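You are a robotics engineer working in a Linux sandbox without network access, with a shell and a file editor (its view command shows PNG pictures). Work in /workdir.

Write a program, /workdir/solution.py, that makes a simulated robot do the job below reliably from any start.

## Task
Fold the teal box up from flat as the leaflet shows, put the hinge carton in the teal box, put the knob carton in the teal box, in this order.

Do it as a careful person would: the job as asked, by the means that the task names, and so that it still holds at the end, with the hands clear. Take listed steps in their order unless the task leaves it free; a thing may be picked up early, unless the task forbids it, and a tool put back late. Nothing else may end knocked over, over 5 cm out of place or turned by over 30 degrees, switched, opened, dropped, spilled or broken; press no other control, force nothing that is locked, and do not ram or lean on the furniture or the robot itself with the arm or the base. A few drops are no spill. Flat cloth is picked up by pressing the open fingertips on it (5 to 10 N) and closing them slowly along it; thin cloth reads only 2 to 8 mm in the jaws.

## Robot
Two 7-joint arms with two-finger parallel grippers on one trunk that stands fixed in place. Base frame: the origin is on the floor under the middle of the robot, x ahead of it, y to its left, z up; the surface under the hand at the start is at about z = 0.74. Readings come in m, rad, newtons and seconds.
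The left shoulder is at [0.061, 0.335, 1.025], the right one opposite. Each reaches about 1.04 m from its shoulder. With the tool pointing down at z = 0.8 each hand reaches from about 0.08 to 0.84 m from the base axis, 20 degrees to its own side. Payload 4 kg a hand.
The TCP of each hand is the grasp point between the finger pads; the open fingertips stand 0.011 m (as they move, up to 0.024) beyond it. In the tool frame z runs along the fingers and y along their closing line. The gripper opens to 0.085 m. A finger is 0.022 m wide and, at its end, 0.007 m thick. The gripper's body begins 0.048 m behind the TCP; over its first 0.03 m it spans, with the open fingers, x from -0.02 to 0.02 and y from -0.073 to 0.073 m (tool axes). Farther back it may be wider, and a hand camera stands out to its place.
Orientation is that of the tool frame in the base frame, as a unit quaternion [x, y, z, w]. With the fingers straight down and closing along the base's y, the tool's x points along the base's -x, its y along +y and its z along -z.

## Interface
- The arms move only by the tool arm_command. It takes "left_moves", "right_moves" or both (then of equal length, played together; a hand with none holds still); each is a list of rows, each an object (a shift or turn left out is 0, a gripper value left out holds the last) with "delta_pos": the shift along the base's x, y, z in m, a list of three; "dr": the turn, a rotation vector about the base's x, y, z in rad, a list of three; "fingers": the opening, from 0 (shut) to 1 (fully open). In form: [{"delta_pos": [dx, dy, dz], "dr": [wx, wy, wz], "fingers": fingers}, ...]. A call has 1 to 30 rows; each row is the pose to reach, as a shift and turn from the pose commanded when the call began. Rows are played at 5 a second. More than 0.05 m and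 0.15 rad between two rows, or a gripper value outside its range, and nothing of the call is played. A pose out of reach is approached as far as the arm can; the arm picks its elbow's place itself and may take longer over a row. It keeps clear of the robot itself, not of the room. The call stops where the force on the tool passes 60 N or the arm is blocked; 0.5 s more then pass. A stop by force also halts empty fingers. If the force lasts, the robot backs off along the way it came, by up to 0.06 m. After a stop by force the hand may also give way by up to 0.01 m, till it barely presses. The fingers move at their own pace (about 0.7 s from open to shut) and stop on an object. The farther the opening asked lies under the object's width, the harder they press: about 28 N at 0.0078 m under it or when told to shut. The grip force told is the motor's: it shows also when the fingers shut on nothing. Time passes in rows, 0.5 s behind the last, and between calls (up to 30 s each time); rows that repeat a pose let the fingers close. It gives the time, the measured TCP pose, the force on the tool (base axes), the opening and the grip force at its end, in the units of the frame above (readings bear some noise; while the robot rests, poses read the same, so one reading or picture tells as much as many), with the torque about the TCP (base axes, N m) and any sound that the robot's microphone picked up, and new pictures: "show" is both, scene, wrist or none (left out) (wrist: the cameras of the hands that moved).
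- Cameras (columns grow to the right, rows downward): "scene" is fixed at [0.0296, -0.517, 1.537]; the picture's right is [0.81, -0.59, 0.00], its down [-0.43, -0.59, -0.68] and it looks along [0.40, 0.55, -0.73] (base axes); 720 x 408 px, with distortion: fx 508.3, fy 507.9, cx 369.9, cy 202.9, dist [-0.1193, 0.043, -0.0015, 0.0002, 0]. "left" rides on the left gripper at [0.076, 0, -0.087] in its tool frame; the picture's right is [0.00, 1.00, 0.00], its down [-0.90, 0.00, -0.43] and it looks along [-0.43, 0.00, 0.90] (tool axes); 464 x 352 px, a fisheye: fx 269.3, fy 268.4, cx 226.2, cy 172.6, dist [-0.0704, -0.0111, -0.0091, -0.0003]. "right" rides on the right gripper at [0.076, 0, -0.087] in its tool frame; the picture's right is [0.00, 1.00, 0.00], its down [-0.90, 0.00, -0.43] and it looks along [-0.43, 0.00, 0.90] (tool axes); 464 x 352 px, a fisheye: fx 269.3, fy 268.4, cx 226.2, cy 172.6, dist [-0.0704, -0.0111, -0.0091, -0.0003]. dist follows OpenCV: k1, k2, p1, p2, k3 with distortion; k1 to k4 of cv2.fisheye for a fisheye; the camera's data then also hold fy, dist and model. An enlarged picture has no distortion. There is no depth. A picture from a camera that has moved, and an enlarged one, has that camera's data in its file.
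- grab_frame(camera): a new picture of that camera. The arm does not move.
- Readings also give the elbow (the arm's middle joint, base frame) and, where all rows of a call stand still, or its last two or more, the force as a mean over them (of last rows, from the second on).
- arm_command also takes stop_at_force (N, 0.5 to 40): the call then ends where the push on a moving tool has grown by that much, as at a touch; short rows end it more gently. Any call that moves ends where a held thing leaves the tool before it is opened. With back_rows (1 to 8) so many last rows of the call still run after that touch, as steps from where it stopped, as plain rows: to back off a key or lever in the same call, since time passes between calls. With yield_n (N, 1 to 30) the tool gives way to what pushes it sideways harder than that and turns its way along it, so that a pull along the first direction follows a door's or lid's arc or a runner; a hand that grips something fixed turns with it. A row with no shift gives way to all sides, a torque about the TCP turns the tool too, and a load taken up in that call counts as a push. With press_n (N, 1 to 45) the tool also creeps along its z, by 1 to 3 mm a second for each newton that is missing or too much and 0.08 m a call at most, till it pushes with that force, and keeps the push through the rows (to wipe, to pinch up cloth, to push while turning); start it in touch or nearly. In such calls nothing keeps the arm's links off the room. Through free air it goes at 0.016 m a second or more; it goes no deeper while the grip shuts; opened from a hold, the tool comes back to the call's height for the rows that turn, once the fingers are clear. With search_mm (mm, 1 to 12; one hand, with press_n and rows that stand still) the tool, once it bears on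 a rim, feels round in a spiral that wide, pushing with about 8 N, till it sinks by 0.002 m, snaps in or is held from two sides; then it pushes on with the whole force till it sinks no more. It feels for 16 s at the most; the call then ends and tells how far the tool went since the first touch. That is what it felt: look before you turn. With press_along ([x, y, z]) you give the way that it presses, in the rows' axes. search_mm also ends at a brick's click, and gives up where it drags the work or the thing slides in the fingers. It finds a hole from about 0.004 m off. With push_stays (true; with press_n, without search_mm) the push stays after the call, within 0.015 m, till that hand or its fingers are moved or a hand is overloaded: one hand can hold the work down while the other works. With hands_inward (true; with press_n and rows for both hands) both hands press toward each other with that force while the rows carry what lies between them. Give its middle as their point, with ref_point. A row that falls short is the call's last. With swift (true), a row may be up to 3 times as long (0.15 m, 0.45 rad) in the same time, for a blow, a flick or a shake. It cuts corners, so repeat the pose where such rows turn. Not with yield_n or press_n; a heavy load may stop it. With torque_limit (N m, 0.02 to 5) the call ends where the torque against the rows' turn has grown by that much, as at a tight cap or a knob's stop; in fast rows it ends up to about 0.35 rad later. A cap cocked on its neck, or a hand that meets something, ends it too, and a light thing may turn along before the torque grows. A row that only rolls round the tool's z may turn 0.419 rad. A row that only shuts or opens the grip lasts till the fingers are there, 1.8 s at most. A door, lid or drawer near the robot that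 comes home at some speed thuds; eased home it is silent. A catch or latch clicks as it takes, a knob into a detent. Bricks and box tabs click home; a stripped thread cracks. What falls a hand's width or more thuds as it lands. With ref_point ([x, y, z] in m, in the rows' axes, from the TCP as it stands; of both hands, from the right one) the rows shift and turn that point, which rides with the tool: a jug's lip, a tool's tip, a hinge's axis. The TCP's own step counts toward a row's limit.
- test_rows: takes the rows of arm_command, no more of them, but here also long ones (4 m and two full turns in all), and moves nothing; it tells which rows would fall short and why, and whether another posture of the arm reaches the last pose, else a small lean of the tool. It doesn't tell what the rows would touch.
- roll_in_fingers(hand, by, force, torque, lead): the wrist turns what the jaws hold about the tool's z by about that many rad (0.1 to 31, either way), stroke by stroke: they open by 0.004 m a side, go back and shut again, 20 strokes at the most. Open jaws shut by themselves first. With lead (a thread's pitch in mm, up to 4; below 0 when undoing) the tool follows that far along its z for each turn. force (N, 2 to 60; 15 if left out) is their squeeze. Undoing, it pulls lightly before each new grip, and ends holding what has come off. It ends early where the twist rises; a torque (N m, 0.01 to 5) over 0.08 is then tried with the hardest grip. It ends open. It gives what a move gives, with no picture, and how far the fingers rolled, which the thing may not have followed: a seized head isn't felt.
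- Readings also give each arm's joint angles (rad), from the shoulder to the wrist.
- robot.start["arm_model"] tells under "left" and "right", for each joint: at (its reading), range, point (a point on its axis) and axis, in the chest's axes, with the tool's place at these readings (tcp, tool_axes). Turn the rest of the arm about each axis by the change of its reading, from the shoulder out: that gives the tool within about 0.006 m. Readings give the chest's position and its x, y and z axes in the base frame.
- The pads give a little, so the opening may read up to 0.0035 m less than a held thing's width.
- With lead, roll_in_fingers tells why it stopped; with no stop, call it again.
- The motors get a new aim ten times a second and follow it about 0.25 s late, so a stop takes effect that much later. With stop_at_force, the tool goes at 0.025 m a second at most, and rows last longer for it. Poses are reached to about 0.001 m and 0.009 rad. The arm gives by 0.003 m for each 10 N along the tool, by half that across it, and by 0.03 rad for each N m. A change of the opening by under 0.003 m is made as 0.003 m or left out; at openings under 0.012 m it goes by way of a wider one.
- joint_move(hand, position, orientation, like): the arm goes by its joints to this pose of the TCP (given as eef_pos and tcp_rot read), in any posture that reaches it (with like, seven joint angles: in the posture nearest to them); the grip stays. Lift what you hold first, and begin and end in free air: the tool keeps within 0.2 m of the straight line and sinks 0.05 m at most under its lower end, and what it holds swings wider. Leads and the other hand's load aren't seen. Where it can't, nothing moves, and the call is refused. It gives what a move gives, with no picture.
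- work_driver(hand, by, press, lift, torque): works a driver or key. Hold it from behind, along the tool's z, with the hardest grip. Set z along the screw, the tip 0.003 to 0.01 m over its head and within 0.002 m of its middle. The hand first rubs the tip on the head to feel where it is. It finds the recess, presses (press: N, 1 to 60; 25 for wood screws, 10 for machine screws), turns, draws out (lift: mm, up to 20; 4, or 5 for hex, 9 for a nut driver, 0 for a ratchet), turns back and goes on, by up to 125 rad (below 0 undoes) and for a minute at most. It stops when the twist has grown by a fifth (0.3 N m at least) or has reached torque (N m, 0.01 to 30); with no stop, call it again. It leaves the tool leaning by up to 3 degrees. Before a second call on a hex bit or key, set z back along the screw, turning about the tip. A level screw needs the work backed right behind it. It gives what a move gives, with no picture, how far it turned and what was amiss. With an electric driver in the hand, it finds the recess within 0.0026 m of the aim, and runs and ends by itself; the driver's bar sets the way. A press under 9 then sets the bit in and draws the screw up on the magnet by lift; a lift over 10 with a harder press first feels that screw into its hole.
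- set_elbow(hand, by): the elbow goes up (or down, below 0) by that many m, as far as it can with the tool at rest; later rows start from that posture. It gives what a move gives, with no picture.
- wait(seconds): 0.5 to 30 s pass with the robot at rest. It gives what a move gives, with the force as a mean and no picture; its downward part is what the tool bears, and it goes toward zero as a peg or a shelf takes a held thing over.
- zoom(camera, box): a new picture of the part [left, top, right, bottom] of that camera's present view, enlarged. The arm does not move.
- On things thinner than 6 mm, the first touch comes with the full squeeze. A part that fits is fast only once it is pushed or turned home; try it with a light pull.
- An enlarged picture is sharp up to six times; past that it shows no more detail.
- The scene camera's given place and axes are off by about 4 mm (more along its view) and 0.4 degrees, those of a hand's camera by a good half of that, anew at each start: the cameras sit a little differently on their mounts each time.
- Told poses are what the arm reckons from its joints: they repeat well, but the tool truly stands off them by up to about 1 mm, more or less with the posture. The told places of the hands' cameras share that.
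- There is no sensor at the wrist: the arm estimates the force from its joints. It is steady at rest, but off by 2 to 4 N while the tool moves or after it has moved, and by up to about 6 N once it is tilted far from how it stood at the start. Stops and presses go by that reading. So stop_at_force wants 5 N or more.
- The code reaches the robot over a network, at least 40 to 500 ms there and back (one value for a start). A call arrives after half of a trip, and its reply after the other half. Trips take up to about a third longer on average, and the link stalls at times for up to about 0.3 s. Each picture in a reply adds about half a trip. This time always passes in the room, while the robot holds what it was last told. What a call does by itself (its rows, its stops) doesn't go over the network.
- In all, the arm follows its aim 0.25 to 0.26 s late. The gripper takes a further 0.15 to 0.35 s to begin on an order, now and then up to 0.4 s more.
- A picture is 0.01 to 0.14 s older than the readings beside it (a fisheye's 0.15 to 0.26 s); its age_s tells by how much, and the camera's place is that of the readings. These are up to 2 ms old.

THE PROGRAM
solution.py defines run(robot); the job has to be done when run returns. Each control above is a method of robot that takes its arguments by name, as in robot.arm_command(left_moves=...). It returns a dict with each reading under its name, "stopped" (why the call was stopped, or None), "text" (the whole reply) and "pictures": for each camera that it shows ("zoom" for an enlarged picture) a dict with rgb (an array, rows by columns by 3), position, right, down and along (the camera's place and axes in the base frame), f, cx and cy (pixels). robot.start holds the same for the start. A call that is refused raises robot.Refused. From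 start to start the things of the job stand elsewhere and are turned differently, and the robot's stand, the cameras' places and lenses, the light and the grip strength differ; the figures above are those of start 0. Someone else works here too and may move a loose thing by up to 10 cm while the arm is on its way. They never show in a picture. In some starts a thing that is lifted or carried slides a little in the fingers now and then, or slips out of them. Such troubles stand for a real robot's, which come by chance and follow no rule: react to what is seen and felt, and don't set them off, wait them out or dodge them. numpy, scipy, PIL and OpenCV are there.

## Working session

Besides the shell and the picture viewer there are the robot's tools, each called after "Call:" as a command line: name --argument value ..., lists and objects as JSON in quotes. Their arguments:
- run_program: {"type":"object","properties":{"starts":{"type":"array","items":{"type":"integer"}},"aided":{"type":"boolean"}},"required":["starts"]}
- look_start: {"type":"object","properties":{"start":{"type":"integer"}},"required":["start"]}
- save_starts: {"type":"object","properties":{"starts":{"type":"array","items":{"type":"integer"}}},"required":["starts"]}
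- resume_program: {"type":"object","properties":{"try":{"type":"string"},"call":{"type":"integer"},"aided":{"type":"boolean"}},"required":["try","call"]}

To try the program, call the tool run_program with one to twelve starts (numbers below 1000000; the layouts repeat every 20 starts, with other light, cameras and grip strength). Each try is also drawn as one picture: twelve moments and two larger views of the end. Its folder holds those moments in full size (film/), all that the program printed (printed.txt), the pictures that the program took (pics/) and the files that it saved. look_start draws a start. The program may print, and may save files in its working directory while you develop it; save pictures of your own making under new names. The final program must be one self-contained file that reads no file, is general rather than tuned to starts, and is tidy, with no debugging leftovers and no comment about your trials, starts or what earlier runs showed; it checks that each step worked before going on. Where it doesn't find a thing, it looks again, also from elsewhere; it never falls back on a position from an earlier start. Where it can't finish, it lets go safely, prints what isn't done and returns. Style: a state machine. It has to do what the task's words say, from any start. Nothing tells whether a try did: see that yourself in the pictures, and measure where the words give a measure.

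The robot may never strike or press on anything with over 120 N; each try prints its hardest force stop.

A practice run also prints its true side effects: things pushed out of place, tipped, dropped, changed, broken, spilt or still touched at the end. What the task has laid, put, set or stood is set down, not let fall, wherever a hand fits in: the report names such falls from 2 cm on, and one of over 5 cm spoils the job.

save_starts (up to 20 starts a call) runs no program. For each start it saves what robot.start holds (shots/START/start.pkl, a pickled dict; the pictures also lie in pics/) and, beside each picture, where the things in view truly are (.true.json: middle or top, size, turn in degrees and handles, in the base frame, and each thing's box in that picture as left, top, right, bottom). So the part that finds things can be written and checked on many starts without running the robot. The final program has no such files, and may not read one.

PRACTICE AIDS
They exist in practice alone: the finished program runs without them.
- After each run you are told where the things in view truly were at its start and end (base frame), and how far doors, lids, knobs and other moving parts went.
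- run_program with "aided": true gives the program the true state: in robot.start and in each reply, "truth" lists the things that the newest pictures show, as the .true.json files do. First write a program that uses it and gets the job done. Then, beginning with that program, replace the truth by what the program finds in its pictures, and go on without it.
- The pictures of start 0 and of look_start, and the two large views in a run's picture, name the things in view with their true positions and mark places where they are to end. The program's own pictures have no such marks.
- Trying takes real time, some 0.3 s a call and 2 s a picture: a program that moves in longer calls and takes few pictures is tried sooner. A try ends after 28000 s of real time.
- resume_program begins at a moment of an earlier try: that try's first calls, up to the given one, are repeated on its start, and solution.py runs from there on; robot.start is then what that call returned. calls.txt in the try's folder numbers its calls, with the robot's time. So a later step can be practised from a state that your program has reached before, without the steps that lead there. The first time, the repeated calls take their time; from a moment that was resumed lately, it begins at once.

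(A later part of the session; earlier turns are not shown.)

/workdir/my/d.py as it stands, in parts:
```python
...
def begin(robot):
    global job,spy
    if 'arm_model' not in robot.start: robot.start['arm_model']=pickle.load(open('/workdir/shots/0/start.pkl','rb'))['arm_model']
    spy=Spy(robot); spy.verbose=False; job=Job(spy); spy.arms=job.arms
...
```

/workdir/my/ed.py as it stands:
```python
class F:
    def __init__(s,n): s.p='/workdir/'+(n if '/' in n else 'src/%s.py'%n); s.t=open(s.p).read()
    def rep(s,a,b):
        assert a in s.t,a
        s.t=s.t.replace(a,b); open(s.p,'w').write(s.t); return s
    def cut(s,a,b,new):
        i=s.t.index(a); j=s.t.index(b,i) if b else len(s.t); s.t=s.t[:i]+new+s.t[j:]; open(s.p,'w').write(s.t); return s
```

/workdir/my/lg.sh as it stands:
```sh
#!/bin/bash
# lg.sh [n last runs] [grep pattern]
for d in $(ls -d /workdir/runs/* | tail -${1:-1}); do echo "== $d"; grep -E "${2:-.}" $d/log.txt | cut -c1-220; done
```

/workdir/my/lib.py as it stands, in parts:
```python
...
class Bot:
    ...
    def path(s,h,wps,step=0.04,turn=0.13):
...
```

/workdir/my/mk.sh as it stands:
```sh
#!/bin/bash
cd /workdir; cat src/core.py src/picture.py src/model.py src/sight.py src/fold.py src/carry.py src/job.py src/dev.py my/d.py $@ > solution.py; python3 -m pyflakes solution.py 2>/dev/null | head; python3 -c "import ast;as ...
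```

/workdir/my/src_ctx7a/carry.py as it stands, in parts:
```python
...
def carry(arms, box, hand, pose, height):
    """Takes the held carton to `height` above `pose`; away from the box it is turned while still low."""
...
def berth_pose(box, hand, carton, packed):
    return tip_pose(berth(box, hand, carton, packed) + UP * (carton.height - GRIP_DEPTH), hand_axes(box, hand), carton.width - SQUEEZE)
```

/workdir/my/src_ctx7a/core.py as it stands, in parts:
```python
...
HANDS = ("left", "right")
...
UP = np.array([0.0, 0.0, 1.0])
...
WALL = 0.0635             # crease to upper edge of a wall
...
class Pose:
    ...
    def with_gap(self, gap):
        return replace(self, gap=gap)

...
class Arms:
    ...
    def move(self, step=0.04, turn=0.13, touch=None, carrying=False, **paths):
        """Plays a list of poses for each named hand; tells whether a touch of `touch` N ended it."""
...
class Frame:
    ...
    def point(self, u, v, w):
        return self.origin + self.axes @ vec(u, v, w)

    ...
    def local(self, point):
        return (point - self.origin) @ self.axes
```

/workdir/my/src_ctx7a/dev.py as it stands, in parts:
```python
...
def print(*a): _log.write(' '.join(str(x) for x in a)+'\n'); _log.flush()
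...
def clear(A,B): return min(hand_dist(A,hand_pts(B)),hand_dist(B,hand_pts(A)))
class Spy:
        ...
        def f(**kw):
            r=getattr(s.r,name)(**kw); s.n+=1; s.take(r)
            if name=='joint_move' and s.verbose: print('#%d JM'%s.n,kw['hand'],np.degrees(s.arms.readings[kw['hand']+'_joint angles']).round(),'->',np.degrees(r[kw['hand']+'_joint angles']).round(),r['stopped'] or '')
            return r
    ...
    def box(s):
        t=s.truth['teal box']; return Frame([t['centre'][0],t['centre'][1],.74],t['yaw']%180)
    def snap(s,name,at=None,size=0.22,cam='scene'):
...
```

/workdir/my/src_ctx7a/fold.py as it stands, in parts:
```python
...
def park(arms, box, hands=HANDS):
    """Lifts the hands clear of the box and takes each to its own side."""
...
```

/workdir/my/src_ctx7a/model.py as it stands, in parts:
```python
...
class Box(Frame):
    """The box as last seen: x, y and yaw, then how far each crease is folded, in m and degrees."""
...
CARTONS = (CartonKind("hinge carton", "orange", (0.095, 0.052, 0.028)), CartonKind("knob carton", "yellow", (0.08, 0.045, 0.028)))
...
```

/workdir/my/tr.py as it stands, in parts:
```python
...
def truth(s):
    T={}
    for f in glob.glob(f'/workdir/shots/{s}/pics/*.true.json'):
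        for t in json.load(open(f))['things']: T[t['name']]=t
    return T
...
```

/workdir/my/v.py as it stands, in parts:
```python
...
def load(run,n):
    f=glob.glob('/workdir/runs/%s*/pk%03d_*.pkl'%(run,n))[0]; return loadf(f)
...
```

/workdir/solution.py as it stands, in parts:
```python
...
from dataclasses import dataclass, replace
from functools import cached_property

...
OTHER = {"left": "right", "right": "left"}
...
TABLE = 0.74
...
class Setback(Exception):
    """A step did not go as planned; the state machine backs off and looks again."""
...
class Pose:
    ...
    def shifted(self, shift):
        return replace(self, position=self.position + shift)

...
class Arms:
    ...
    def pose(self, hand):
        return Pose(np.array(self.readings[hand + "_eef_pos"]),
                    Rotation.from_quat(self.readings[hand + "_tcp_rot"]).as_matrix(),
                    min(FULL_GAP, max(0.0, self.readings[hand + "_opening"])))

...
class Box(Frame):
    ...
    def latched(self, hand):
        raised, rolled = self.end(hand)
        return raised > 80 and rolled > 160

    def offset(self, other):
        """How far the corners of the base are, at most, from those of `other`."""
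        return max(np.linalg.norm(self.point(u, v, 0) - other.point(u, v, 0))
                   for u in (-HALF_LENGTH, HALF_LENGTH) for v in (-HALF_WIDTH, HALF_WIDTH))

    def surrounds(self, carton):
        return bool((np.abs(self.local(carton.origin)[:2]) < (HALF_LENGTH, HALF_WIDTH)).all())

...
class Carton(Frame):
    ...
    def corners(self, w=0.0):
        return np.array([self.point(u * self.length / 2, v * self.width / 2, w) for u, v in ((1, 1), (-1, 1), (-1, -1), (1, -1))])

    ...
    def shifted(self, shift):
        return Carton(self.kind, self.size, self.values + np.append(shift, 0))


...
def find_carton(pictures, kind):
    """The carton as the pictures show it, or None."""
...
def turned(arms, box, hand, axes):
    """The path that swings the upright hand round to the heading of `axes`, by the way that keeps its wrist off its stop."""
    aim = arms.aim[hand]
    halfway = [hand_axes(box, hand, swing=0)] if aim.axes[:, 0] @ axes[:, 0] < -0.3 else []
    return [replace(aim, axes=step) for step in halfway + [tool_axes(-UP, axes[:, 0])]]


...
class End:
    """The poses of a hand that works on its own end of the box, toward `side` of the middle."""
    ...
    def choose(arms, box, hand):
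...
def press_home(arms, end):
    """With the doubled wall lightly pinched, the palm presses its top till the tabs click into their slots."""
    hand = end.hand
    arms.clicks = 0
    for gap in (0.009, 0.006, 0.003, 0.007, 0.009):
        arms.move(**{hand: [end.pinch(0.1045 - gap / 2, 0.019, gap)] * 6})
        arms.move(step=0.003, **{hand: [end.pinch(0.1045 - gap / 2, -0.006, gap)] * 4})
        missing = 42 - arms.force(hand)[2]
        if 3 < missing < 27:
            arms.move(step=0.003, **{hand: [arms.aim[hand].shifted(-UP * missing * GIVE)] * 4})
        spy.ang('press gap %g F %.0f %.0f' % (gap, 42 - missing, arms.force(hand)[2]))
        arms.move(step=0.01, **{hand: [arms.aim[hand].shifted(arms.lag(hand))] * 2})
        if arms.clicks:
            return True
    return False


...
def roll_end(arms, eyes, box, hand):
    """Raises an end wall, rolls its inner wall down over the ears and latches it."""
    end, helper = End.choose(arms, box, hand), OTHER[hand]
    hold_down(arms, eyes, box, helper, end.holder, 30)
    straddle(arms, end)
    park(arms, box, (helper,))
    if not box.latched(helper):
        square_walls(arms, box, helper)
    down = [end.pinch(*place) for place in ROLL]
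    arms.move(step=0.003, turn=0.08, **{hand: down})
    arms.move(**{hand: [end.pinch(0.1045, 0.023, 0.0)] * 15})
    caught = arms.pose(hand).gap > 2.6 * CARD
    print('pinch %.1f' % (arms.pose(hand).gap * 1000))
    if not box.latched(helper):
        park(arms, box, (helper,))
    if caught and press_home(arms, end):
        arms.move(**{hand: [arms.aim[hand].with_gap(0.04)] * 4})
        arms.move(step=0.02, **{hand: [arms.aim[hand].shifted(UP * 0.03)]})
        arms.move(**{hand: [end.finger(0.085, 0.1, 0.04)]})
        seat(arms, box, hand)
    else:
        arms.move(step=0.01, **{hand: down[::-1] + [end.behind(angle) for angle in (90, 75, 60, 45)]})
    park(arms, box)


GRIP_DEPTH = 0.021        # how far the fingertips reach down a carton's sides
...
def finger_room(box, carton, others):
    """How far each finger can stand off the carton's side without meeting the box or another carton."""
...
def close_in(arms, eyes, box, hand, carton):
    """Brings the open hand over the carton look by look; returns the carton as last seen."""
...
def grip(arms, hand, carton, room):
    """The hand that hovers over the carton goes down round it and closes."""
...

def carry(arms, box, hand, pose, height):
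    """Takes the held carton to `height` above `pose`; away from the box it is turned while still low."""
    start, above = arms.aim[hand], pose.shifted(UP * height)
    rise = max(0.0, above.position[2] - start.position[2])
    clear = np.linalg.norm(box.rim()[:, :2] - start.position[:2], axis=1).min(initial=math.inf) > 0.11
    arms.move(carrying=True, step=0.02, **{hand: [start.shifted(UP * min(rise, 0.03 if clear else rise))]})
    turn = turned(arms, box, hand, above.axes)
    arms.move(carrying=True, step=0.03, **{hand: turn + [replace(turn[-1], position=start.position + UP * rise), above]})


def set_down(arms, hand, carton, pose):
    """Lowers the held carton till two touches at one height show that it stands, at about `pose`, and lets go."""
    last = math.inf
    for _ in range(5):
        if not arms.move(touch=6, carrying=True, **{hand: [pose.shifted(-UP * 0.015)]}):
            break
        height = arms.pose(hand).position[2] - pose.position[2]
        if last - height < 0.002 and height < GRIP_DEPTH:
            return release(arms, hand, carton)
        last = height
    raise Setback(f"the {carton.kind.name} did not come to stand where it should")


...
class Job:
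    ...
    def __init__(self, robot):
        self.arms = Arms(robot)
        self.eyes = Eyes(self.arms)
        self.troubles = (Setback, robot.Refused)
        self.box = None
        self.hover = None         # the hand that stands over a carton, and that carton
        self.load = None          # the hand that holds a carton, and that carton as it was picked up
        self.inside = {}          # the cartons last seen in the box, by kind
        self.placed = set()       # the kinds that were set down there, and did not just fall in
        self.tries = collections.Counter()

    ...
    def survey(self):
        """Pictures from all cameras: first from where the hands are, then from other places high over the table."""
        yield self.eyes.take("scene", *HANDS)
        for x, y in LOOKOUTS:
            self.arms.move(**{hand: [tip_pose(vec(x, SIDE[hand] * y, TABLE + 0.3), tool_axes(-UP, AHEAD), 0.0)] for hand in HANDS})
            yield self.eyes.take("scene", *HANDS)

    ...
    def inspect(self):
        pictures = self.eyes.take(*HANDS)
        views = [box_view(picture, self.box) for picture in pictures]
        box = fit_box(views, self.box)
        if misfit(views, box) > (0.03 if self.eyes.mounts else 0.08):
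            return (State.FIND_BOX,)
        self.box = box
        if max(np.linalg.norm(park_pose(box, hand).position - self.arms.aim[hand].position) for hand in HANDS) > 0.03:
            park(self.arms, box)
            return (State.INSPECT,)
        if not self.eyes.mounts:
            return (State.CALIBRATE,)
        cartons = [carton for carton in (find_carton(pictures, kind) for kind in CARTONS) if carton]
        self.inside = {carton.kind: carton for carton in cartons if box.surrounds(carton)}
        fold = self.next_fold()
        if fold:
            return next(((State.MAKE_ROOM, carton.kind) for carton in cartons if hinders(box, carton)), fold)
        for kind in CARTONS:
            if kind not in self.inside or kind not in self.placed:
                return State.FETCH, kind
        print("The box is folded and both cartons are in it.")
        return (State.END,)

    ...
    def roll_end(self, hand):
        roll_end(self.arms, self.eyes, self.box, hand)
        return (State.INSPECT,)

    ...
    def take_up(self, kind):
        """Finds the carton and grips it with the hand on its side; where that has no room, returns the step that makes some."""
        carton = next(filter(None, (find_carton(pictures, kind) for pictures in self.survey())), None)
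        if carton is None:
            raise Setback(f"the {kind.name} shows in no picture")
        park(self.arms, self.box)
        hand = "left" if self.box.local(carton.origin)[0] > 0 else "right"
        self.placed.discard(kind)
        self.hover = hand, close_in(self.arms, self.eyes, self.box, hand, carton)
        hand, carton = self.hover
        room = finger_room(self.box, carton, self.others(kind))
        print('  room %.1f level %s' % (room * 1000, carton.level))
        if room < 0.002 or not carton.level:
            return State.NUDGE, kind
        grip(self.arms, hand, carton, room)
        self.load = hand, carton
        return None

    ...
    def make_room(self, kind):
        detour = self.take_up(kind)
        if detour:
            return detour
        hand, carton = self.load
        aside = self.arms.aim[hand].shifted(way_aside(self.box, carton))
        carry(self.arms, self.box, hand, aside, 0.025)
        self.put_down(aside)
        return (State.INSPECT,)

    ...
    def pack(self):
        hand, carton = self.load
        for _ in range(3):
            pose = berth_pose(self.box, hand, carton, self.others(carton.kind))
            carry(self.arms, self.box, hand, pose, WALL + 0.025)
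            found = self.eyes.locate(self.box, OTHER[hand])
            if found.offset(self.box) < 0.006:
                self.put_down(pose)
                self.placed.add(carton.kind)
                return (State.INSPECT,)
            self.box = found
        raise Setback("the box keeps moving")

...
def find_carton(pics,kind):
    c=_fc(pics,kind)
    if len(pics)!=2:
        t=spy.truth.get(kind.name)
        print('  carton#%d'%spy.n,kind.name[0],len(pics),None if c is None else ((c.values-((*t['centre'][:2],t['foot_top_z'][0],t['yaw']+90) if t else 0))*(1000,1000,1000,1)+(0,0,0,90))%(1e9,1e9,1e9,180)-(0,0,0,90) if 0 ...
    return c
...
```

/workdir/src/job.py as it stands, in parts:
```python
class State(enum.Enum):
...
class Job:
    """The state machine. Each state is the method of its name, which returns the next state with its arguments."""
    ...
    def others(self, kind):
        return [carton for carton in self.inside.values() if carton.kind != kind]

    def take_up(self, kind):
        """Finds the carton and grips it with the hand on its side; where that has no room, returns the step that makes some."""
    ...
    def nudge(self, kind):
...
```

Call:
resume_program --try "064_start108" --call 407 --aided true

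```text
start 108: the program ran to its end; ended at 887 s after 59 calls; force stops 0; side effects: none; picture: runs/068_start108/film.png
truly, at the start (base frame, m): teal box middle [0.563, -0.08, 0.741], turned 83.0 degrees; hinge carton middle [0.414, 0.262, 0.754], turned -96.0 degrees; teal box inside top [0.559, -0.08, 0.743], turned 83.0 degrees; knob carton middle [0.457, -0.374, 0.754], turned 63.0 degrees; teal box left inner wall middle [0.537, -0.288, 0.741], turned to 0.0 degrees (shut 90.0, open 0.0); teal box left wall top middle [0.541, -0.254, 0.741], turned to 0.0 degrees (shut 90.0, open 0.0); teal box left outer wall middle [0.546, -0.219, 0.741], turned to 0.0 degrees (shut 90.0, open 0.0); teal box left front ear middle [0.642, -0.226, 0.741], turned to 0.0 degrees (shut 90.0, open 0.0); teal box left back ear middle [0.45, -0.202, 0.741], turned to 0.0 degrees (shut 90.0, open 0.0); teal box right back ear middle [0.484, 0.066, 0.741], turned to 0.0 degrees (shut 90.0, open 0.0); teal box front wall middle [0.66, -0.092, 0.741], turned to 0.0 degrees (shut 90.0, open 0.0); teal box back wall middle [0.466, -0.068, 0.741], turned to 0.0 degrees (shut 90.0, open 0.0); teal box right outer wall middle [0.58, 0.059, 0.741], turned to 0.0 degrees (shut 90.0, open 0.0); teal box right wall top middle [0.585, 0.093, 0.741], turned to 0.0 degrees (shut 90.0, open 0.0); teal box right inner wall middle [0.589, 0.127, 0.741], turned to 0.0 degrees (shut 90.0, open 0.0); leaflet middle [0.839, -0.132, 0.873], turned -93.0 degrees
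truly, at the end (base frame, m): teal box middle [0.553, -0.08, 0.741], turned 80.0 degrees; hinge carton middle [0.557, -0.04, 0.757], turned -99.0 degrees; teal box inside top [0.549, -0.08, 0.743], turned 80.0 degrees; knob carton middle [0.547, -0.116, 0.757], turned -99.0 degrees; teal box left wall top middle [0.535, -0.184, 0.804], turned to 90.7 degrees (shut 90.0, open 0.0); teal box right wall top middle [0.57, 0.024, 0.805], turned to 88.2 degrees (shut 90.0, open 0.0); teal box left outer wall middle [0.535, -0.187, 0.773], turned to 89.6 degrees (shut 90.0, open 0.0); teal box right outer wall middle [0.571, 0.027, 0.773], turned to 89.6 degrees (shut 90.0, open 0.0); teal box right inner wall middle [0.57, 0.02, 0.774], turned to 91.2 degrees (shut 90.0, open 0.0); teal box left inner wall middle [0.536, -0.18, 0.773], turned to 88.6 degrees (shut 90.0, open 0.0); teal box left front ear middle [0.572, -0.19, 0.772], turned to 89.6 degrees (shut 90.0, open 0.0); teal box right front ear middle [0.607, 0.017, 0.772], turned to 89.6 degrees (shut 90.0, open 0.0); teal box back wall middle [0.487, -0.069, 0.773], turned to 89.4 degrees (shut 90.0, open 0.0); teal box front wall middle [0.619, -0.091, 0.773], turned to 89.3 degrees (shut 90.0, open 0.0); leaflet middle [0.839, -0.132, 0.873], turned -93.0 degrees
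truly, parts that move: teal box left inner wall turns from 90 (shut) to 0 (open) degrees: 0 at the start, 0 to 88.6 on the way, 88.6 at the end; teal box left wall top turns from 90 (shut) to 0 (open) degrees: 0 at the start, 0 to 90.7 on the way, 90.7 at the end; teal box left outer wall turns from 90 (shut) to 0 (open) degrees: 0 at the start, 0 to 89.6 on the way, 89.6 at the end; teal box left front ear turns from 90 (shut) to 0 (open) degrees: 0 at the start, 0 to 89.6 on the way, 89.6 at the end; teal box left back ear turns from 90 (shut) to 0 (open) degrees: 0 at the start, 0 to 0 on the way, 0 at the end; teal box right back ear turns from 90 (shut) to 0 (open) degrees: 0 at the start, 0 to 89.6 on the way, 89.6 at the end; teal box front wall turns from 90 (shut) to 0 (open) degrees: 0 at the start, 0 to 89.3 on the way, 89.3 at the end; teal box back wall turns from 90 (shut) to 0 (open) degrees: 0 at the start, 0 to 89.4 on the way, 89.4 at the end
```

```bash
cd /workdir && my/lg.sh 1
```

```text
== /workdir/runs/068_start108
  see#410 m0.000 [-2.3  0.1  0.4] 88 92 86 93/0 86 83/0 92 177 92 177 h[42.  2.  4.]
#410 FETCH knob carton
  carton#414 k 3 [-1.6  1.3  0.  -0.7] 
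#415 l:171,0,219.9 e0,0,0 F1,-2,0 r:-169,0,219.6 e0,0,0 F0,1,0 
#416 r:-170,0,219.7 e0,0,0 F0,0,1 
#417 l:169,0,220.2 e0,0,0 F1,-2,1 
#418 l:169,0,220.1 e0,0,0 F1,-1,2 r:-170,0,219.8 e0,0,0 F0,0,1 
#419 r:-147,15,127.1 e0,-1,0 F2,0,2 o85.6 
  carton#421 k 1 [-1.3  0.8  0.2 -0.5] 
#422 r:-147,15,81.8 e0,0,-1 F1,1,2 o85.2 
  carton#424 k 1 [-1.5  0.5  0.3 -0.5] 
  room -19.3 level True
#424 NUDGE knob carton
#425 r:-154,16,83.8 e0,0,0 F1,1,0 
#426 r:-155,16,27.6 e-1,0,12 F1,1,2  stopped in row 2 (right hand): the force on the tool changed by as much as was asked; the commanded pose now l
#427 r:-200,18,27.3 e3,-2,3 F4,1,7 
#428 l:169,0,220.1 e0,0,0 F0,0,0 r:-201,18,100.0 e0,0,0 F0,1,0 
#429 l:169,0,220.2 e0,0,0 F0,0,0 
#430 r:-168,0,219.9 e1,-1,0 F0,2,1 
#431 l:169,0,220.2 e0,0,0 F1,0,1 r:-169,0,220.3 e1,-1,0 F-1,2,1 
  see#434 m0.000 [-1.5  1.   0.4] 88 91 86 93 85 86/0 92 178 91 177 h[40.  2.  4.]
#434 FETCH knob carton
  carton#438 k 3 [ 1.   0.7  5.6 -1.2] 
#439 l:168,0,220.2 e0,0,0 F1,0,1 r:-169,0,220.1 e0,0,0 F-1,2,1 
#440 l:169,0,220.0 e-1,-1,0 F1,-1,1 
#441 r:-169,0,220.1 e0,-1,0 F-1,2,0 
#442 l:169,0,220.0 e-1,0,0 F1,-1,1 r:-169,0,220.1 e0,-1,0 F-1,2,1 
#443 r:-193,17,132.4 e0,0,0 F1,0,1 o84.8 
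  carton#445 k 1 [-0.8  0.2  0.2 -0.8] 
#446 r:-194,18,81.8 e0,0,0 F1,2,1 o84.8 
  carton#448 k 1 [-0.7  0.2  0.3 -0.7] 
  room 29.7 level True
#449 r:-194,18,76.5 e0,0,0 F1,1,1 o68.8 
#450 r:-194,18,6.9 e1,0,0 F0,0,2 o68.8 
#451 r:-194,18,7.5 e1,0,0 F0,1,1 o44.4 
#451 PACK
#452 r:-194,19,99.0 e1,0,0 F1,2,-2 o44.4 
#453 r:-36,0,98.8 e1,0,0 F-1,2,-1 o44.4 
#456 r:-36,0,10.3 e1,0,15 F2,3,1 o44.4  stopped in row 3 (right hand): the force on the tool changed by as much as was asked; the commanded pose now l
#457 r:-36,0,10.3 e1,0,15 F1,3,2 o44.4  stopped in row 1 (right hand): the force on the tool changed by as much as was asked; the commanded pose now l
#458 r:-36,0,11.7 e0,0,0 F1,2,1 o52.0 
#459 r:-36,0,101.9 e0,0,0 F1,1,0 o52.0 
#460 l:168,0,220.2 e-1,0,0 F0,-3,0 r:-36,0,101.5 e0,0,0 F1,1,0 o52.0 
#461 r:-169,0,220.4 e0,-1,0 F1,3,0 
#462 l:169,0,220.0 e-1,0,0 F0,0,-1 
#463 l:169,0,220.0 e-1,0,0 F0,0,-1 r:-169,0,220.4 e0,-1,0 F1,3,0 
The box is folded and both cartons are in it.
  see#466 m0.000 [-1.8  1.   0.3] 88 91 86 93 85 86/0 91 178 90 177 h[40.  2.  4.] k[-36.  -1.   5.]
```

```bash
cd /workdir && cat > my/g.py <<'E'
def dropat(kind,u,v,turn,h=WALL+.025):
    a=job.arms
    r=job.take_up(kind)
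    if r: job.nudge(kind); job.inspect(); r=job.take_up(kind)
    hand,c=job.load
    p=berth_pose(job.box,hand,c,job.others(kind))
    p=Pose(p.position+(job.box.point(u,v,0)-p.position)*(1,1,0),Rotation.from_rotvec(UP*math.radians(turn)).as_matrix()@p.axes,p.gap)
    carry(a,job.box,hand,p,h); a.move(**{hand:[a.aim[hand].with_gap(.07)]*4}); job.load=None
    park(a,job.box); spy.snap('drop',size=.2); t=spy.truth[kind.name]
    print('DROP',u,v,turn,'->',(job.box.local(np.array(t['centre']))*1000).round(),'yaw',t['yaw']-job.box.values[2],'tilt',t.get('tilt'))
def go(robot):
    restore(robot,'064_start108',407,'h'); spy.verbose=False; K=CARTONS[1]
    job.inspect()
    for u,v,turn in ((-.07,0,0),(-.097,0,0),(-.108,0,0),(-.02,0.0,0),(-.09,.03,20)):
        job.tries.clear(); dropat(K,u,v,turn); machine(8); spy.snap('end',size=.2)
E
cat > my/r.py <<'E'
import glob
def restore(robot,rundir,call,placed=''):
    begin(robot); job.placed={k for k in CARTONS if k.name[0] in placed}; f=[f for f in sorted(glob.glob('/workdir/runs/%s/pk*.pkl'%rundir)) if int(os.path.basename(f)[2:].split('_')[0])<=call][-1]
    d=pickle.load(open(f,'rb')); job.eyes.mounts=d['mounts']; job.box=spy.B=Box(d['box']); spy.n=call
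    for h in HANDS: job.arms.aim[h]=job.arms.aim[h].with_gap(0)
def machine(limit=99):
    fb=Job.find_box; n=[0]; ins=Job.inspect
    def first(self): Job.find_box=fb; return (State.INSPECT,)
    def inspect(self):
        r=ins(self); n[0]+=1
        return (State.END,) if n[0]>limit else r
    Job.find_box=first; Job.inspect=inspect
    try: job.run()
    finally: Job.inspect=ins; Job.find_box=fb
def run(robot):
    try: go(robot)
    except Exception as e: print('EXC',repr(e),[(f.name,f.lineno) for f in traceback.extract_tb(e.__traceback__)][1:])
E
my/mk.sh my/r.py my/g.py; python3 - <<'E'
import pickle,glob
d=pickle.load(open(sorted(glob.glob('/workdir/runs/068_start108/pk*.pkl'))[-1],'rb'))
print(d['truth']['knob carton'])
E
```

```text
{'name': 'knob carton', 'centre': [0.547, -0.116, 0.757], 'size': [0.045, 0.08, 0.028], 'yaw': -99.0, 'tilt': 0, 'foot_top_z': [0.743, 0.771]}
```

Call:
resume_program --try "064_start108" --call 407 --aided true

```text
start 108: the program ran to its end; ended at 1158 s after 254 calls; force stops 0; side effects: kit knobs was dropped, not set down; knob carton was let fall 8 cm into its place; picture: runs/069_start108/film.png
truly, at the start (base frame, m): teal box middle [0.563, -0.08, 0.741], turned 83.0 degrees; hinge carton middle [0.414, 0.262, 0.754], turned -96.0 degrees; teal box inside top [0.559, -0.08, 0.743], turned 83.0 degrees; knob carton middle [0.457, -0.374, 0.754], turned 63.0 degrees; teal box left inner wall middle [0.537, -0.288, 0.741], turned to 0.0 degrees (shut 90.0, open 0.0); teal box left wall top middle [0.541, -0.254, 0.741], turned to 0.0 degrees (shut 90.0, open 0.0); teal box left outer wall middle [0.546, -0.219, 0.741], turned to 0.0 degrees (shut 90.0, open 0.0); teal box left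 front ear middle [0.642, -0.226, 0.741], turned to 0.0 degrees (shut 90.0, open 0.0); teal box left back ear middle [0.45, -0.202, 0.741], turned to 0.0 degrees (shut 90.0, open 0.0); teal box right back ear middle [0.484, 0.066, 0.741], turned to 0.0 degrees (shut 90.0, open 0.0); teal box front wall middle [0.66, -0.092, 0.741], turned to 0.0 degrees (shut 90.0, open 0.0); teal box back wall middle [0.466, -0.068, 0.741], turned to 0.0 degrees (shut 90.0, open 0.0); teal box right outer wall middle [0.58, 0.059, 0.741], turned to 0.0 degrees (shut 90.0, open 0.0); teal box right wall top middle [0.585, 0.093, 0.741], turned to 0.0 degrees (shut 90.0, open 0.0); teal box right inner wall middle [0.589, 0.127, 0.741], turned to 0.0 degrees (shut 90.0, open 0.0); leaflet middle [0.839, -0.132, 0.873], turned -93.0 degrees
truly, at the end (base frame, m): teal box middle [0.551, 0.141, 0.741], turned 71.0 degrees; hinge carton middle [0.554, 0.2, 0.757], turned -112.0 degrees; teal box inside top [0.547, 0.142, 0.743], turned 71.0 degrees; knob carton middle [0.535, 0.073, 0.757], turned -112.0 degrees; teal box left wall top middle [0.516, 0.041, 0.804], turned to 90.7 degrees (shut 90.0, open 0.0); teal box left inner wall middle [0.517, 0.045, 0.773], turned to 88.7 degrees (shut 90.0, open 0.0); teal box left outer wall middle [0.515, 0.038, 0.773], turned to 89.6 degrees (shut 90.0, open 0.0); teal box left front ear middle [0.551, 0.029, 0.772], turned to 89.6 degrees (shut 90.0, open 0.0); teal box front wall middle [0.614, 0.119, 0.773], turned to 89.4 degrees (shut 90.0, open 0.0); teal box back wall middle [0.487, 0.162, 0.773], turned to 89.4 degrees (shut 90.0, open 0.0); teal box right wall top middle [0.585, 0.24, 0.805], turned to 85.0 degrees (shut 90.0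, open 0.0); teal box right inner wall middle [0.584, 0.237, 0.774], turned to 94.3 degrees (shut 90.0, open 0.0); teal box right outer wall middle [0.586, 0.243, 0.773], turned to 89.6 degrees (shut 90.0, open 0.0); teal box right front ear middle [0.62, 0.228, 0.772], turned to 89.6 degrees (shut 90.0, open 0.0); teal box right back ear middle [0.55, 0.252, 0.772], turned to 89.6 degrees (shut 90.0, open 0.0); leaflet middle [0.839, -0.132, 0.873], turned -93.0 degrees
truly, parts that move: teal box left inner wall turns from 90 (shut) to 0 (open) degrees: 0 at the start, 0 to 88.7 on the way, 88.7 at the end; teal box left wall top turns from 90 (shut) to 0 (open) degrees: 0 at the start, 0 to 90.7 on the way, 90.7 at the end; teal box left outer wall turns from 90 (shut) to 0 (open) degrees: 0 at the start, 0 to 89.6 on the way, 89.6 at the end; teal box left front ear turns from 90 (shut) to 0 (open) degrees: 0 at the start, 0 to 89.6 on the way, 89.6 at the end; teal box left back ear turns from 90 (shut) to 0 (open) degrees: 0 at the start, 0 to 89.6 on the way, 89.6 at the end; teal box right back ear turns from 90 (shut) to 0 (open) degrees: 0 at the start, 0 to 89.6 on the way, 89.6 at the end; teal box front wall turns from 90 (shut) to 0 (open) degrees: 0 at the start, 0 to 89.4 on the way, 89.4 at the end; teal box back wall turns from 90 (shut) to 0 (open) degrees: 0 at the start, 0 to 89.4 on the way, 89.4 at the end
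```

```bash
cd /workdir && my/lg.sh 1 | grep -v "changed by as much"; cat my/sheet.py; python3 my/sheet.py - 3
```

```text
== /workdir/runs/069_start108
  see#410 m0.000 [-2.3  0.3  0.4] 88 92 87 93/0 86 83/0 92 178 92 177 h[41.  2.  4.]
  carton#414 k 3 [-1.7  1.4  0.1 -0.8] 
  carton#421 k 1 [-1.3  1.   0.2 -0.4] 
  carton#424 k 1 [-1.2  0.4  0.3 -0.3] 
  room -19.6 level True
#424 NUDGE knob carton
  see#434 m0.000 [-2.1  1.1  0.3] 88 92 102/90 93 86 86/0 93 178 91 177 h[41.  2.  4.]
  carton#438 k 3 [ 0.4  1.4  4.9 -0.3] 
  carton#445 k 1 [-0.8  0.7  0.2  0. ] 
  carton#448 k 1 [-0.6  0.8  0.3 -0.1] 
  room 31.7 level True
#454 r:-69,0,104.6 e1,0,0 F-1,2,1 o70.0  heard: thud
  > drop d-1,-2,-0.3  Fw=89 LFe=90 LNe=90 Liw=91 Low=90 Lwt=88 Nw=89 RFe=90 Riw=89 Row=90 Rwt=91
DROP -0.07 0 0 -> [-70.  -1.  17.] yaw -182.3059927227504 tilt 0
  see#463 m0.000 [-2.   0.8  0.3] 88 92 102/90 93 86 87/0 94 178 91 178 h[41.  2.  4.] k[-67.  -1.  -3.]
#463 FETCH knob carton
  carton#467 k 3 [ 1.2  2.7 -5.6  2.3] (0.08, 0.028, 0.045)
  carton#474 k 1 [-3.1  0.7 -3.   0.5] 
  carton#477 k 1 [-4.2  1.1 -3.   0.1] 
  room -25.4 level True
#477 NUDGE knob carton
  see#491 m0.000 [-4.1  1.8 -0.4] 86 93 83/90 93 82/90 90/0 89 179 91 177 h[10.  8.  4.] k[-97.  -1.  -3.]
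  see#494 m0.008 [-3.9  1.2 -0.5] 87 93 81/90 95 86 90/0 91 178 91 177 h[41.  0.  4.] k[-65.  -3.  -3.]
#494 FETCH knob carton
  carton#498 k 3 [ 1.3  3.1 -5.7  1.7] (0.08, 0.028, 0.045)
  carton#505 k 1 [-3.6  1.8 -3.  -0.7] 
  carton#508 k 1 [-4.7  2.1 -3.  -0.4] 
  room -23.6 level True
#508 NUDGE knob carton
  see#518 m0.000 [-1.1  1.  -0.2] 89 91 89 95 85 91/0 84/90 132/179 92 176 h[37.  3.  4.] k[-60.  -2.  -3.]
#518 MAKE_ROOM hinge carton
  carton#522 h 3 [-0.8  1.3  1.2  0.1] 
  carton#529 h 1 [-1.7  1.  -2.9 -0. ] 
  carton#532 h 1 [-2.1  1.2 -2.8 -0.1] 
  room 5.0 level True
  see#548 m1.059 [  44.9 -189.    -3.2] 89 91 89 95 85 91/0 84/90 132/179 92 176 h[37.  3.  4.] k[-60.  -2.  -3.]
#548 FIND_BOX
  see#559 m0.000 [-3.5  1.4 -0.8] 87 93 101/90 105/90 87 91/0 91 178 86 176 h[57. 13.  4.] k[-68. -12.  -2.]
#559 FETCH hinge carton
  carton#563 h 3 [-1.1  0.4  0.9 -0.3] 
  carton#570 h 1 [-1.7 -0.2 -3.   0.4] 
  carton#573 h 1 [-2.3 -0.  -2.9  0.2] 
  room -26.2 level True
#573 NUDGE hinge carton
  see#587 m0.000 [-0.2  4.1  0. ] 89 91 86 114/90 83/90 82/90 101/90 178 81/90 137/179 h[78. 35.  4.] k[-45.   3.  -2.]
  see#590 m0.000 [-0.6  1.7 -0. ] 90 91 84/90 114/90 85 85 100/90 179 79/90 145/179 h[55. 16.  5.] k[-70.  -8.  -3.]
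#590 MAKE_ROOM hinge carton
  carton#594 h 3 [-0.9 -1.4  2.2  0.7] 
  carton#601 h 1 [-1.3 -0.2 -2.9  0.3] 
  carton#604 h 1 [-2.  -0.1 -2.9  0.1] 
  room -33.9 level True
#604 NUDGE hinge carton
  see#618 m0.000 [-0.4  4.8 -0.6] 89 92 119/90 120/90 93 82/90 101/90 179 81/90 137/179 h[72. 39.  5.] k[-50.   2.  -3.]
  > end d-4,-2,0.6  Fw=89 LFe=90 LNe=90 Liw=94 Low=90 Lwt=85 Nw=89 RFe=90 RNe=90 Riw=89 Row=90 Rwt=91
  carton#623 k 3 [ 1.4  3.1 -5.8  2.7] (0.08, 0.028, 0.045)
  carton#630 k 1 [-3.9  0.6 -3.   0.5] 
  carton#633 k 1 [-4.1  1.1 -3.   0.5] 
  room -30.2 level True
#633 NUDGE knob carton
  see#647 m0.000 [-2.8  0.5 -0.2] 88 92 82/90 120/90 105/90 103/90 92 179 92 178 h[43. 32.  5.] k[-79.  -4.  -3.]
  carton#651 k 3 [ 1.2  2.4 -6.   2. ] (0.08, 0.028, 0.045)
  carton#658 k 1 [-3.6  0.8 -3.  -0.2] 
  carton#661 k 1 [-4.3  1.2 -3.1 -0.2] 
  room -35.3 level True
EXC TypeError('cannot unpack non-iterable NoneType object') [('go', 1565), ('dropat', 1555)]
import sys,glob,cv2,numpy as np,os
d=sorted(glob.glob('/workdir/runs/*'))[-1] if len(sys.argv)<2 or sys.argv[1]=='-' else glob.glob(f'/workdir/runs/{sys.argv[1]}*')[0]
cols=int(sys.argv[2]) if len(sys.argv)>2 else 2
pat=sys.argv[3] if len(sys.argv)>3 else 's[0-9]*.png'
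fs=sorted(glob.glob(d+'/'+pat))
if len(sys.argv)>4: fs=eval('fs['+sys.argv[4]+']')
W=1440//max(cols,2); ims=[]
for f in fs:
    im=cv2.imread(f); h=int(W*0.58); s=min(W/im.shape[1],h/im.shape[0]); im=cv2.resize(im,None,fx=s,fy=s,interpolation=cv2.INTER_AREA)
    o=np.zeros((h,W,3),np.uint8); o[:im.shape[0],:im.shape[1]]=im[:h,:W]
    cv2.putText(o,os.path.basename(f)[:-4],(4,16),0,0.5,(0,0,255),2); ims.append(o)
while len(ims)%cols: ims.append(np.zeros_like(ims[0]))
cv2.imwrite('/workdir/my/a.png',np.vstack([np.hstack(ims[i:i+cols]) for i in range(0,len(ims),cols)]))
```

```bash
cd /workdir && ls runs/069_start108/*.png
```

```text
runs/069_start108/film.png
runs/069_start108/s460_drop.png
runs/069_start108/s619_end.png
```

View /workdir/my/a.png

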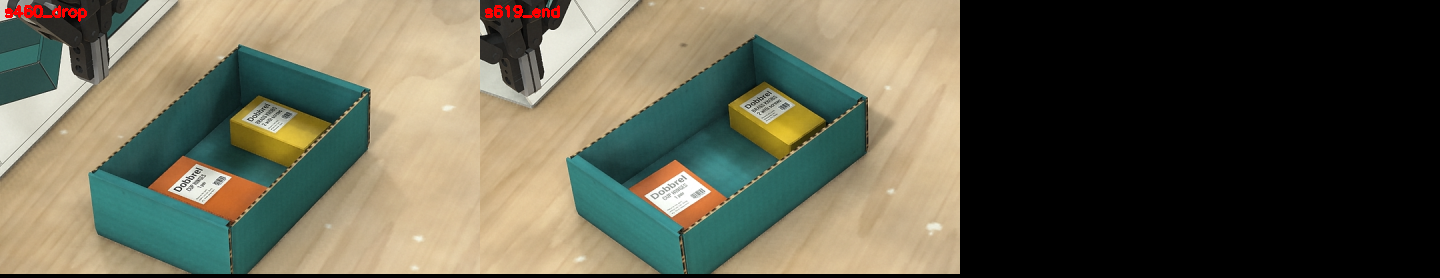

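```bash
cd /workdir
python3 - <<'E'
import sys; sys.path.insert(0,'my')
from ed import F
m=F('model')
m.rep('''    def offset(self, other):''','''    def with_latched(self, hand):
        values = self.values.copy()
        values[[self.EARS[hand, -1], self.EARS[hand, 1], *self.ENDS[hand]]] = 90, 90, 90, 180
        return Box(values)

    def offset(self, other):''')
f=F('fold')
f.rep('''    hand = end.hand
    arms.clicks = 0
''','''    hand = end.hand
''')
f.rep('''    """Raises an end wall, rolls its inner wall down over the ears and latches it."""
    end, helper = End.choose(arms, box, hand), OTHER[hand]
''','''    """Raises an end wall, rolls its inner wall down over the ears and tells whether its tabs clicked home."""
    end, helper = End.choose(arms, box, hand), OTHER[hand]
    arms.clicks = 0
''')
f.rep('''    if caught and press_home(arms, end):
''','''    clicked = caught and press_home(arms, end)
    if clicked:
''')
f.rep('''(90, 75, 60, 45)]})
    park(arms, box)
''','''(90, 75, 60, 45)]})
    park(arms, box)
    return clicked
''')
c=F('carry')
c.cut('def carry(','def set_down','''def carry(arms, box, hand, pose):
    """Takes the held carton to above `pose`, high enough to pass over the box; away from the box it is turned while still low."""
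    start, rim = arms.aim[hand], box.rim()
    above = pose.shifted(UP * (rim[:, 2].max(initial=TABLE) - TABLE + 0.022))
    rise = max(0.0, above.position[2] - start.position[2])
    clear = np.linalg.norm(rim[:, :2] - start.position[:2], axis=1).min(initial=math.inf) > 0.11
    arms.move(carrying=True, step=0.02, **{hand: [start.shifted(UP * min(rise, 0.03 if clear else rise))]})
    turn = turned(arms, box, hand, above.axes)
    arms.move(carrying=True, step=0.03, **{hand: turn + [replace(turn[-1], position=start.position + UP * rise), above]})


''')
j=F('job')
j.rep('carry(self.arms, self.box, hand, aside, 0.025)','carry(self.arms, self.box, hand, aside)')
j.rep('carry(self.arms, self.box, hand, pose, WALL + 0.025)','carry(self.arms, self.box, hand, pose)')
j.rep('''        self.box = None
        self.hover''','''        self.box = None
        self.clicked = set()      # the ends whose tabs were heard to latch
        self.hover''')
j.rep('''            return (State.FIND_BOX,)
        self.box = box
''','''            return (State.FIND_BOX,)
        self.clicked = {hand for hand in self.clicked if box.end(hand)[0] > 70}
        self.box = box = reduce(Box.with_latched, self.clicked, box)
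''')
j.rep('''        roll_end(self.arms, self.eyes, self.box, hand)
''','''        if roll_end(self.arms, self.eyes, self.box, hand):
            self.clicked.add(hand)
''')
j.rep('''        if room < 0.002 or not carton.level:
            return State.NUDGE, kind
''','''        if self.box.surrounds(carton) and (room < 0.002 if carton.level else self.tries[State.NUDGE, kind] >= 3):
            self.placed.add(kind)
            park(self.arms, self.box)
            return (State.INSPECT,)
        if room < 0.002 or not carton.level:
            return State.NUDGE, kind
''')
F('core').rep('from functools import cached_property','from functools import cached_property, reduce')
F('my/r.py').rep("spy.n=call\n","spy.n=call; job.clicked={h for h in HANDS if job.box.latched(h)}\n")
E
cat > my/g.py <<'E'
def dropat(kind,u,v,turn):
    a=job.arms
    r=job.take_up(kind)
    if r and r[0] is State.NUDGE: job.nudge(kind); job.inspect(); r=job.take_up(kind)
    if r: print('NO REPICK'); return False
    hand,c=job.load
    p=berth_pose(job.box,hand,c,job.others(kind))
    p=Pose(p.position+(job.box.point(u,v,0)-p.position)*(1,1,0),Rotation.from_rotvec(UP*math.radians(turn)).as_matrix()@p.axes,p.gap)
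    carry(a,job.box,hand,p); a.move(**{hand:[a.aim[hand].with_gap(.07)]*4}); job.load=None
    park(a,job.box); spy.snap('drop',size=.2); t=spy.truth[kind.name]
    print('DROP',u,v,turn,'->',(job.box.local(np.array(t['centre']))*1000).round(),'yaw',t['yaw']-job.box.values[2],'tilt',t.get('tilt'))
    return True
def go(robot):
    restore(robot,'064_start108',407,'h'); spy.verbose=False; K=CARTONS[1]
    job.inspect()
    for u,v,turn in ((-.034,0,0),):
        job.tries.clear()
        if not dropat(K,u,v,turn): break
        machine(8); spy.snap('end',size=.2)
E
my/mk.sh my/r.py my/g.py; grep -c with_latched solution.py
```

```text
2
```

Call:
resume_program --try "064_start108" --call 407 --aided true

```text
start 108: the program ran to its end; ended at 960 s after 114 calls; force stops 0; side effects: kit knobs was dropped, not set down; knob carton was let fall 9 cm into its place; picture: runs/070_start108/film.png
truly, at the start (base frame, m): teal box middle [0.563, -0.08, 0.741], turned 83.0 degrees; hinge carton middle [0.414, 0.262, 0.754], turned -96.0 degrees; teal box inside top [0.559, -0.08, 0.743], turned 83.0 degrees; knob carton middle [0.457, -0.374, 0.754], turned 63.0 degrees; teal box left inner wall middle [0.537, -0.288, 0.741], turned to 0.0 degrees (shut 90.0, open 0.0); teal box left wall top middle [0.541, -0.254, 0.741], turned to 0.0 degrees (shut 90.0, open 0.0); teal box left outer wall middle [0.546, -0.219, 0.741], turned to 0.0 degrees (shut 90.0, open 0.0); teal box left front ear middle [0.642, -0.226, 0.741], turned to 0.0 degrees (shut 90.0, open 0.0); teal box left back ear middle [0.45, -0.202, 0.741], turned to 0.0 degrees (shut 90.0, open 0.0); teal box right back ear middle [0.484, 0.066, 0.741], turned to 0.0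 degrees (shut 90.0, open 0.0); teal box front wall middle [0.66, -0.092, 0.741], turned to 0.0 degrees (shut 90.0, open 0.0); teal box back wall middle [0.466, -0.068, 0.741], turned to 0.0 degrees (shut 90.0, open 0.0); teal box right outer wall middle [0.58, 0.059, 0.741], turned to 0.0 degrees (shut 90.0, open 0.0); teal box right wall top middle [0.585, 0.093, 0.741], turned to 0.0 degrees (shut 90.0, open 0.0); teal box right inner wall middle [0.589, 0.127, 0.741], turned to 0.0 degrees (shut 90.0, open 0.0); leaflet middle [0.839, -0.132, 0.873], turned -93.0 degrees
truly, at the end (base frame, m): teal box middle [0.553, -0.08, 0.741], turned 80.0 degrees; hinge carton middle [0.557, -0.04, 0.757], turned -99.0 degrees; teal box inside top [0.549, -0.08, 0.743], turned 80.0 degrees; knob carton middle [0.549, -0.117, 0.757], turned -100.0 degrees; teal box left wall top middle [0.535, -0.184, 0.804], turned to 90.7 degrees (shut 90.0, open 0.0); teal box right wall top middle [0.57, 0.023, 0.805], turned to 88.2 degrees (shut 90.0, open 0.0); teal box left outer wall middle [0.535, -0.187, 0.773], turned to 89.6 degrees (shut 90.0, open 0.0); teal box right outer wall middle [0.571, 0.027, 0.773], turned to 89.6 degrees (shut 90.0, open 0.0); teal box left inner wall middle [0.536, -0.18, 0.773], turned to 88.7 degrees (shut 90.0, open 0.0); teal box right inner wall middle [0.57, 0.02, 0.774], turned to 91.2 degrees (shut 90.0, open 0.0); teal box left front ear middle [0.572, -0.19, 0.772], turned to 89.6 degrees (shut 90.0, open 0.0); teal box right front ear middle [0.607, 0.017, 0.772], turned to 89.6 degrees (shut 90.0, open 0.0); teal box back wall middle [0.487, -0.069, 0.773], turned to 89.4 degrees (shut 90.0, open 0.0); teal box front wall middle [0.619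, -0.091, 0.773], turned to 89.4 degrees (shut 90.0, open 0.0); leaflet middle [0.839, -0.132, 0.873], turned -93.0 degrees
truly, parts that move: teal box left inner wall turns from 90 (shut) to 0 (open) degrees: 0 at the start, 0 to 88.7 on the way, 88.7 at the end; teal box left wall top turns from 90 (shut) to 0 (open) degrees: 0 at the start, 0 to 90.7 on the way, 90.7 at the end; teal box left outer wall turns from 90 (shut) to 0 (open) degrees: 0 at the start, 0 to 89.6 on the way, 89.6 at the end; teal box left front ear turns from 90 (shut) to 0 (open) degrees: 0 at the start, 0 to 89.6 on the way, 89.6 at the end; teal box left back ear turns from 90 (shut) to 0 (open) degrees: 0 at the start, 0 to 0 on the way, 0 at the end; teal box right back ear turns from 90 (shut) to 0 (open) degrees: 0 at the start, 0 to 89.6 on the way, 89.6 at the end; teal box front wall turns from 90 (shut) to 0 (open) degrees: 0 at the start, 0 to 89.4 on the way, 89.4 at the end; teal box back wall turns from 90 (shut) to 0 (open) degrees: 0 at the start, 0 to 89.4 on the way, 89.4 at the end
```

```bash
cd /workdir && my/lg.sh 1 | grep -v "changed by as much"
```

```text
== /workdir/runs/070_start108
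  see#410 m0.000 [-2.   0.2  0.3] 88 91 90 90/0 90 90/0 90 180 90 180 h[41.  2.  4.]
  carton#414 k 3 [-1.7  1.3  0.1 -1.1] 
  carton#421 k 1 [-1.3  0.5  0.2 -0.2] 
  carton#424 k 1 [-1.4  0.2  0.3 -0.3] 
  room -14.9 level True
#424 NUDGE knob carton
  see#434 m0.000 [-1.8  1.1  0.3] 88 91 90 90 90 90/0 90 180 90 180 h[41.  2.  4.]
  carton#438 k 3 [0.2 0.8 4.2 0.7] 
  carton#445 k 1 [-1.2  0.4  0.2 -0. ] 
  carton#448 k 1 [-0.9  0.1  0.3 -0. ] 
  room 34.3 level True
#454 r:-34,0,103.0 e0,-1,0 F0,1,2 o70.0  heard: thud
  > drop d-1,-2,-0.3  Fw=89 LFe=90 LNe=90 Liw=91 Low=90 Lwt=88 Nw=89 RFe=90 Riw=89 Row=90 Rwt=91
DROP -0.034 0 0 -> [-35.  -2.  17.] yaw -182.28898028354268 tilt 0
  see#463 m0.000 [-1.6  1.   0.2] 88 91 90 90 90 90/0 90 180 90 180 h[40.  2.  5.] k[-34.  -1.   5.]
#463 FETCH knob carton
  carton#467 k 3 [-0.   1.5  2.9  0.1] 
  carton#474 k 1 [-4.1  1.6 -2.9 -0.9] 
  carton#477 k 1 [-4.3  1.2 -2.9 -1.2] 
  room 10.1 level True
#480 PACK
#481 r:-35,2,84.7 e-1,-1,-12 F0,2,0 o41.2  stopped in row 5 (right hand): the held thing left the tool; the commanded pose is now the measured one
Could not put the carton in the box: stopped in row 5 (right hand): the held thing left the tool; the commanded pose is now the measured one
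#481 RECOVER
  see#488 m0.000 [-1.8  1.   0.2] 88 91 90 90 90 90/0 90 180 90 180 h[40.  2.  5.] k[-34.  -0.   5.]
#488 FETCH knob carton
  carton#492 k 3 [0.2 1.4 3.2 0.6] 
  carton#499 k 1 [-3.5  1.7 -2.9  0.3] 
  carton#502 k 1 [-4.2  1.5 -2.9 -0.1] 
  room 10.2 level True
#505 PACK
  locate#509 off 3.4
The box is folded and both cartons are in it.
  see#520 m0.000 [-2.   0.9  0.2] 88 92 90 90 90 90/0 90 180 90 180 h[40.  2.  5.] k[-36.  -4.   5.]
  > end d-1,-2,-0.2  Fw=89 LFe=90 LNe=90 Liw=91 Low=90 Lwt=88 Nw=89 RFe=90 Riw=89 Row=90 Rwt=91
```

```bash
cd /workdir && python3 - <<'E'
import sys; sys.path.insert(0,'my')
from ed import F
j=F('job')
j.cut('    def take_up(','    def nudge(','''    def hover_over(self, kind):
        """Finds the carton, brings the hand on its side over it, and returns it as seen from there."""
        carton = next(filter(None, (find_carton(pictures, kind) for pictures in self.survey())), None)
        if carton is None:
            raise Setback(f"the {kind.name} shows in no picture")
        park(self.arms, self.box)
        hand = "left" if self.box.local(carton.origin)[0] > 0 else "right"
        self.hover = hand, close_in(self.arms, self.eyes, self.box, hand, carton)
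        return self.hover[1]

    def take_up(self):
        """Grips the carton under the hand, unless it leans or leaves the fingers no room; tells which."""
        hand, carton = self.hover
        room = finger_room(self.box, carton, self.others(carton.kind))
        print('  room %.1f level %s' % (room * 1000, carton.level))
        if room < 0.002 or not carton.level:
            return False
        grip(self.arms, hand, carton, room)
        self.load = self.hover
        return True

''')
j.rep('''        detour = self.take_up(kind)
        if detour:
            return detour
''','''        self.hover_over(kind)
        if not self.take_up():
            return State.NUDGE, kind
''')
j.rep('''        return self.take_up(kind) or (State.PACK,)
''','''        self.placed.discard(kind)
        carton = self.hover_over(kind)
        lies_well = carton.level and (kind is CARTONS[-1] or leaves_half_free(self.box, carton))
        if self.box.surrounds(carton) and (lies_well or self.tries[State.NUDGE, kind] >= 3):
            self.placed.add(kind)
            park(self.arms, self.box)
            return (State.INSPECT,)
        return (State.PACK,) if self.take_up() else (State.NUDGE, kind)
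''')
j.rep("# the kinds that were set down there, and did not just fall in","# the kinds that were set down there or, after a slip, seen to lie well")
j.rep("State.PACK: 30","State.PACK: 20")
F('carry').rep('''def berth(box''','''def leaves_half_free(box, carton):
    along = box.local(carton.corners())[:, 0]
    return max(along.min(), -along.max()) > 0.003


def berth(box''')
E
cat > my/g.py <<'E'
def dropat(kind,u,v,turn):
    a=job.arms
    job.hover_over(kind)
    if not job.take_up():
        if job.box.surrounds(job.hover[1]): print('NO REPICK'); park(a,job.box); return False
        job.nudge(kind); job.inspect(); job.hover_over(kind); job.take_up()
    hand,c=job.load; job.placed.discard(kind)
    p=berth_pose(job.box,hand,c,job.others(kind))
    p=Pose(p.position+(job.box.point(u,v,0)-p.position)*(1,1,0),Rotation.from_rotvec(UP*math.radians(turn)).as_matrix()@p.axes,p.gap)
    try: carry(a,job.box,hand,p)
    except Setback as e: print('slip',e)
    a.move(**{hand:[a.aim[hand].with_gap(.07)]*4}); job.load=None
    park(a,job.box); spy.snap('drop',size=.2); t=spy.truth[kind.name]
    print('DROP',u,v,turn,'->',(job.box.local(np.array(t['centre']))*1000).round(),'yaw',t['yaw']-job.box.values[2],'tilt',t.get('tilt'))
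    return True
def go(robot):
    restore(robot,'064_start108',407,'h'); spy.verbose=False; K=CARTONS[1]
    job.inspect()
    for u,v,turn in ((-.118,0,0),(-.108,0,0),(-.005,0,0),(-.094,0,0),(-.09,.03,20)):
        job.tries.clear()
        if not dropat(K,u,v,turn): break
        machine(8); spy.snap('end',size=.2)
E
my/mk.sh my/r.py my/g.py; grep -c leaves_half solution.py
```

```text
2
```

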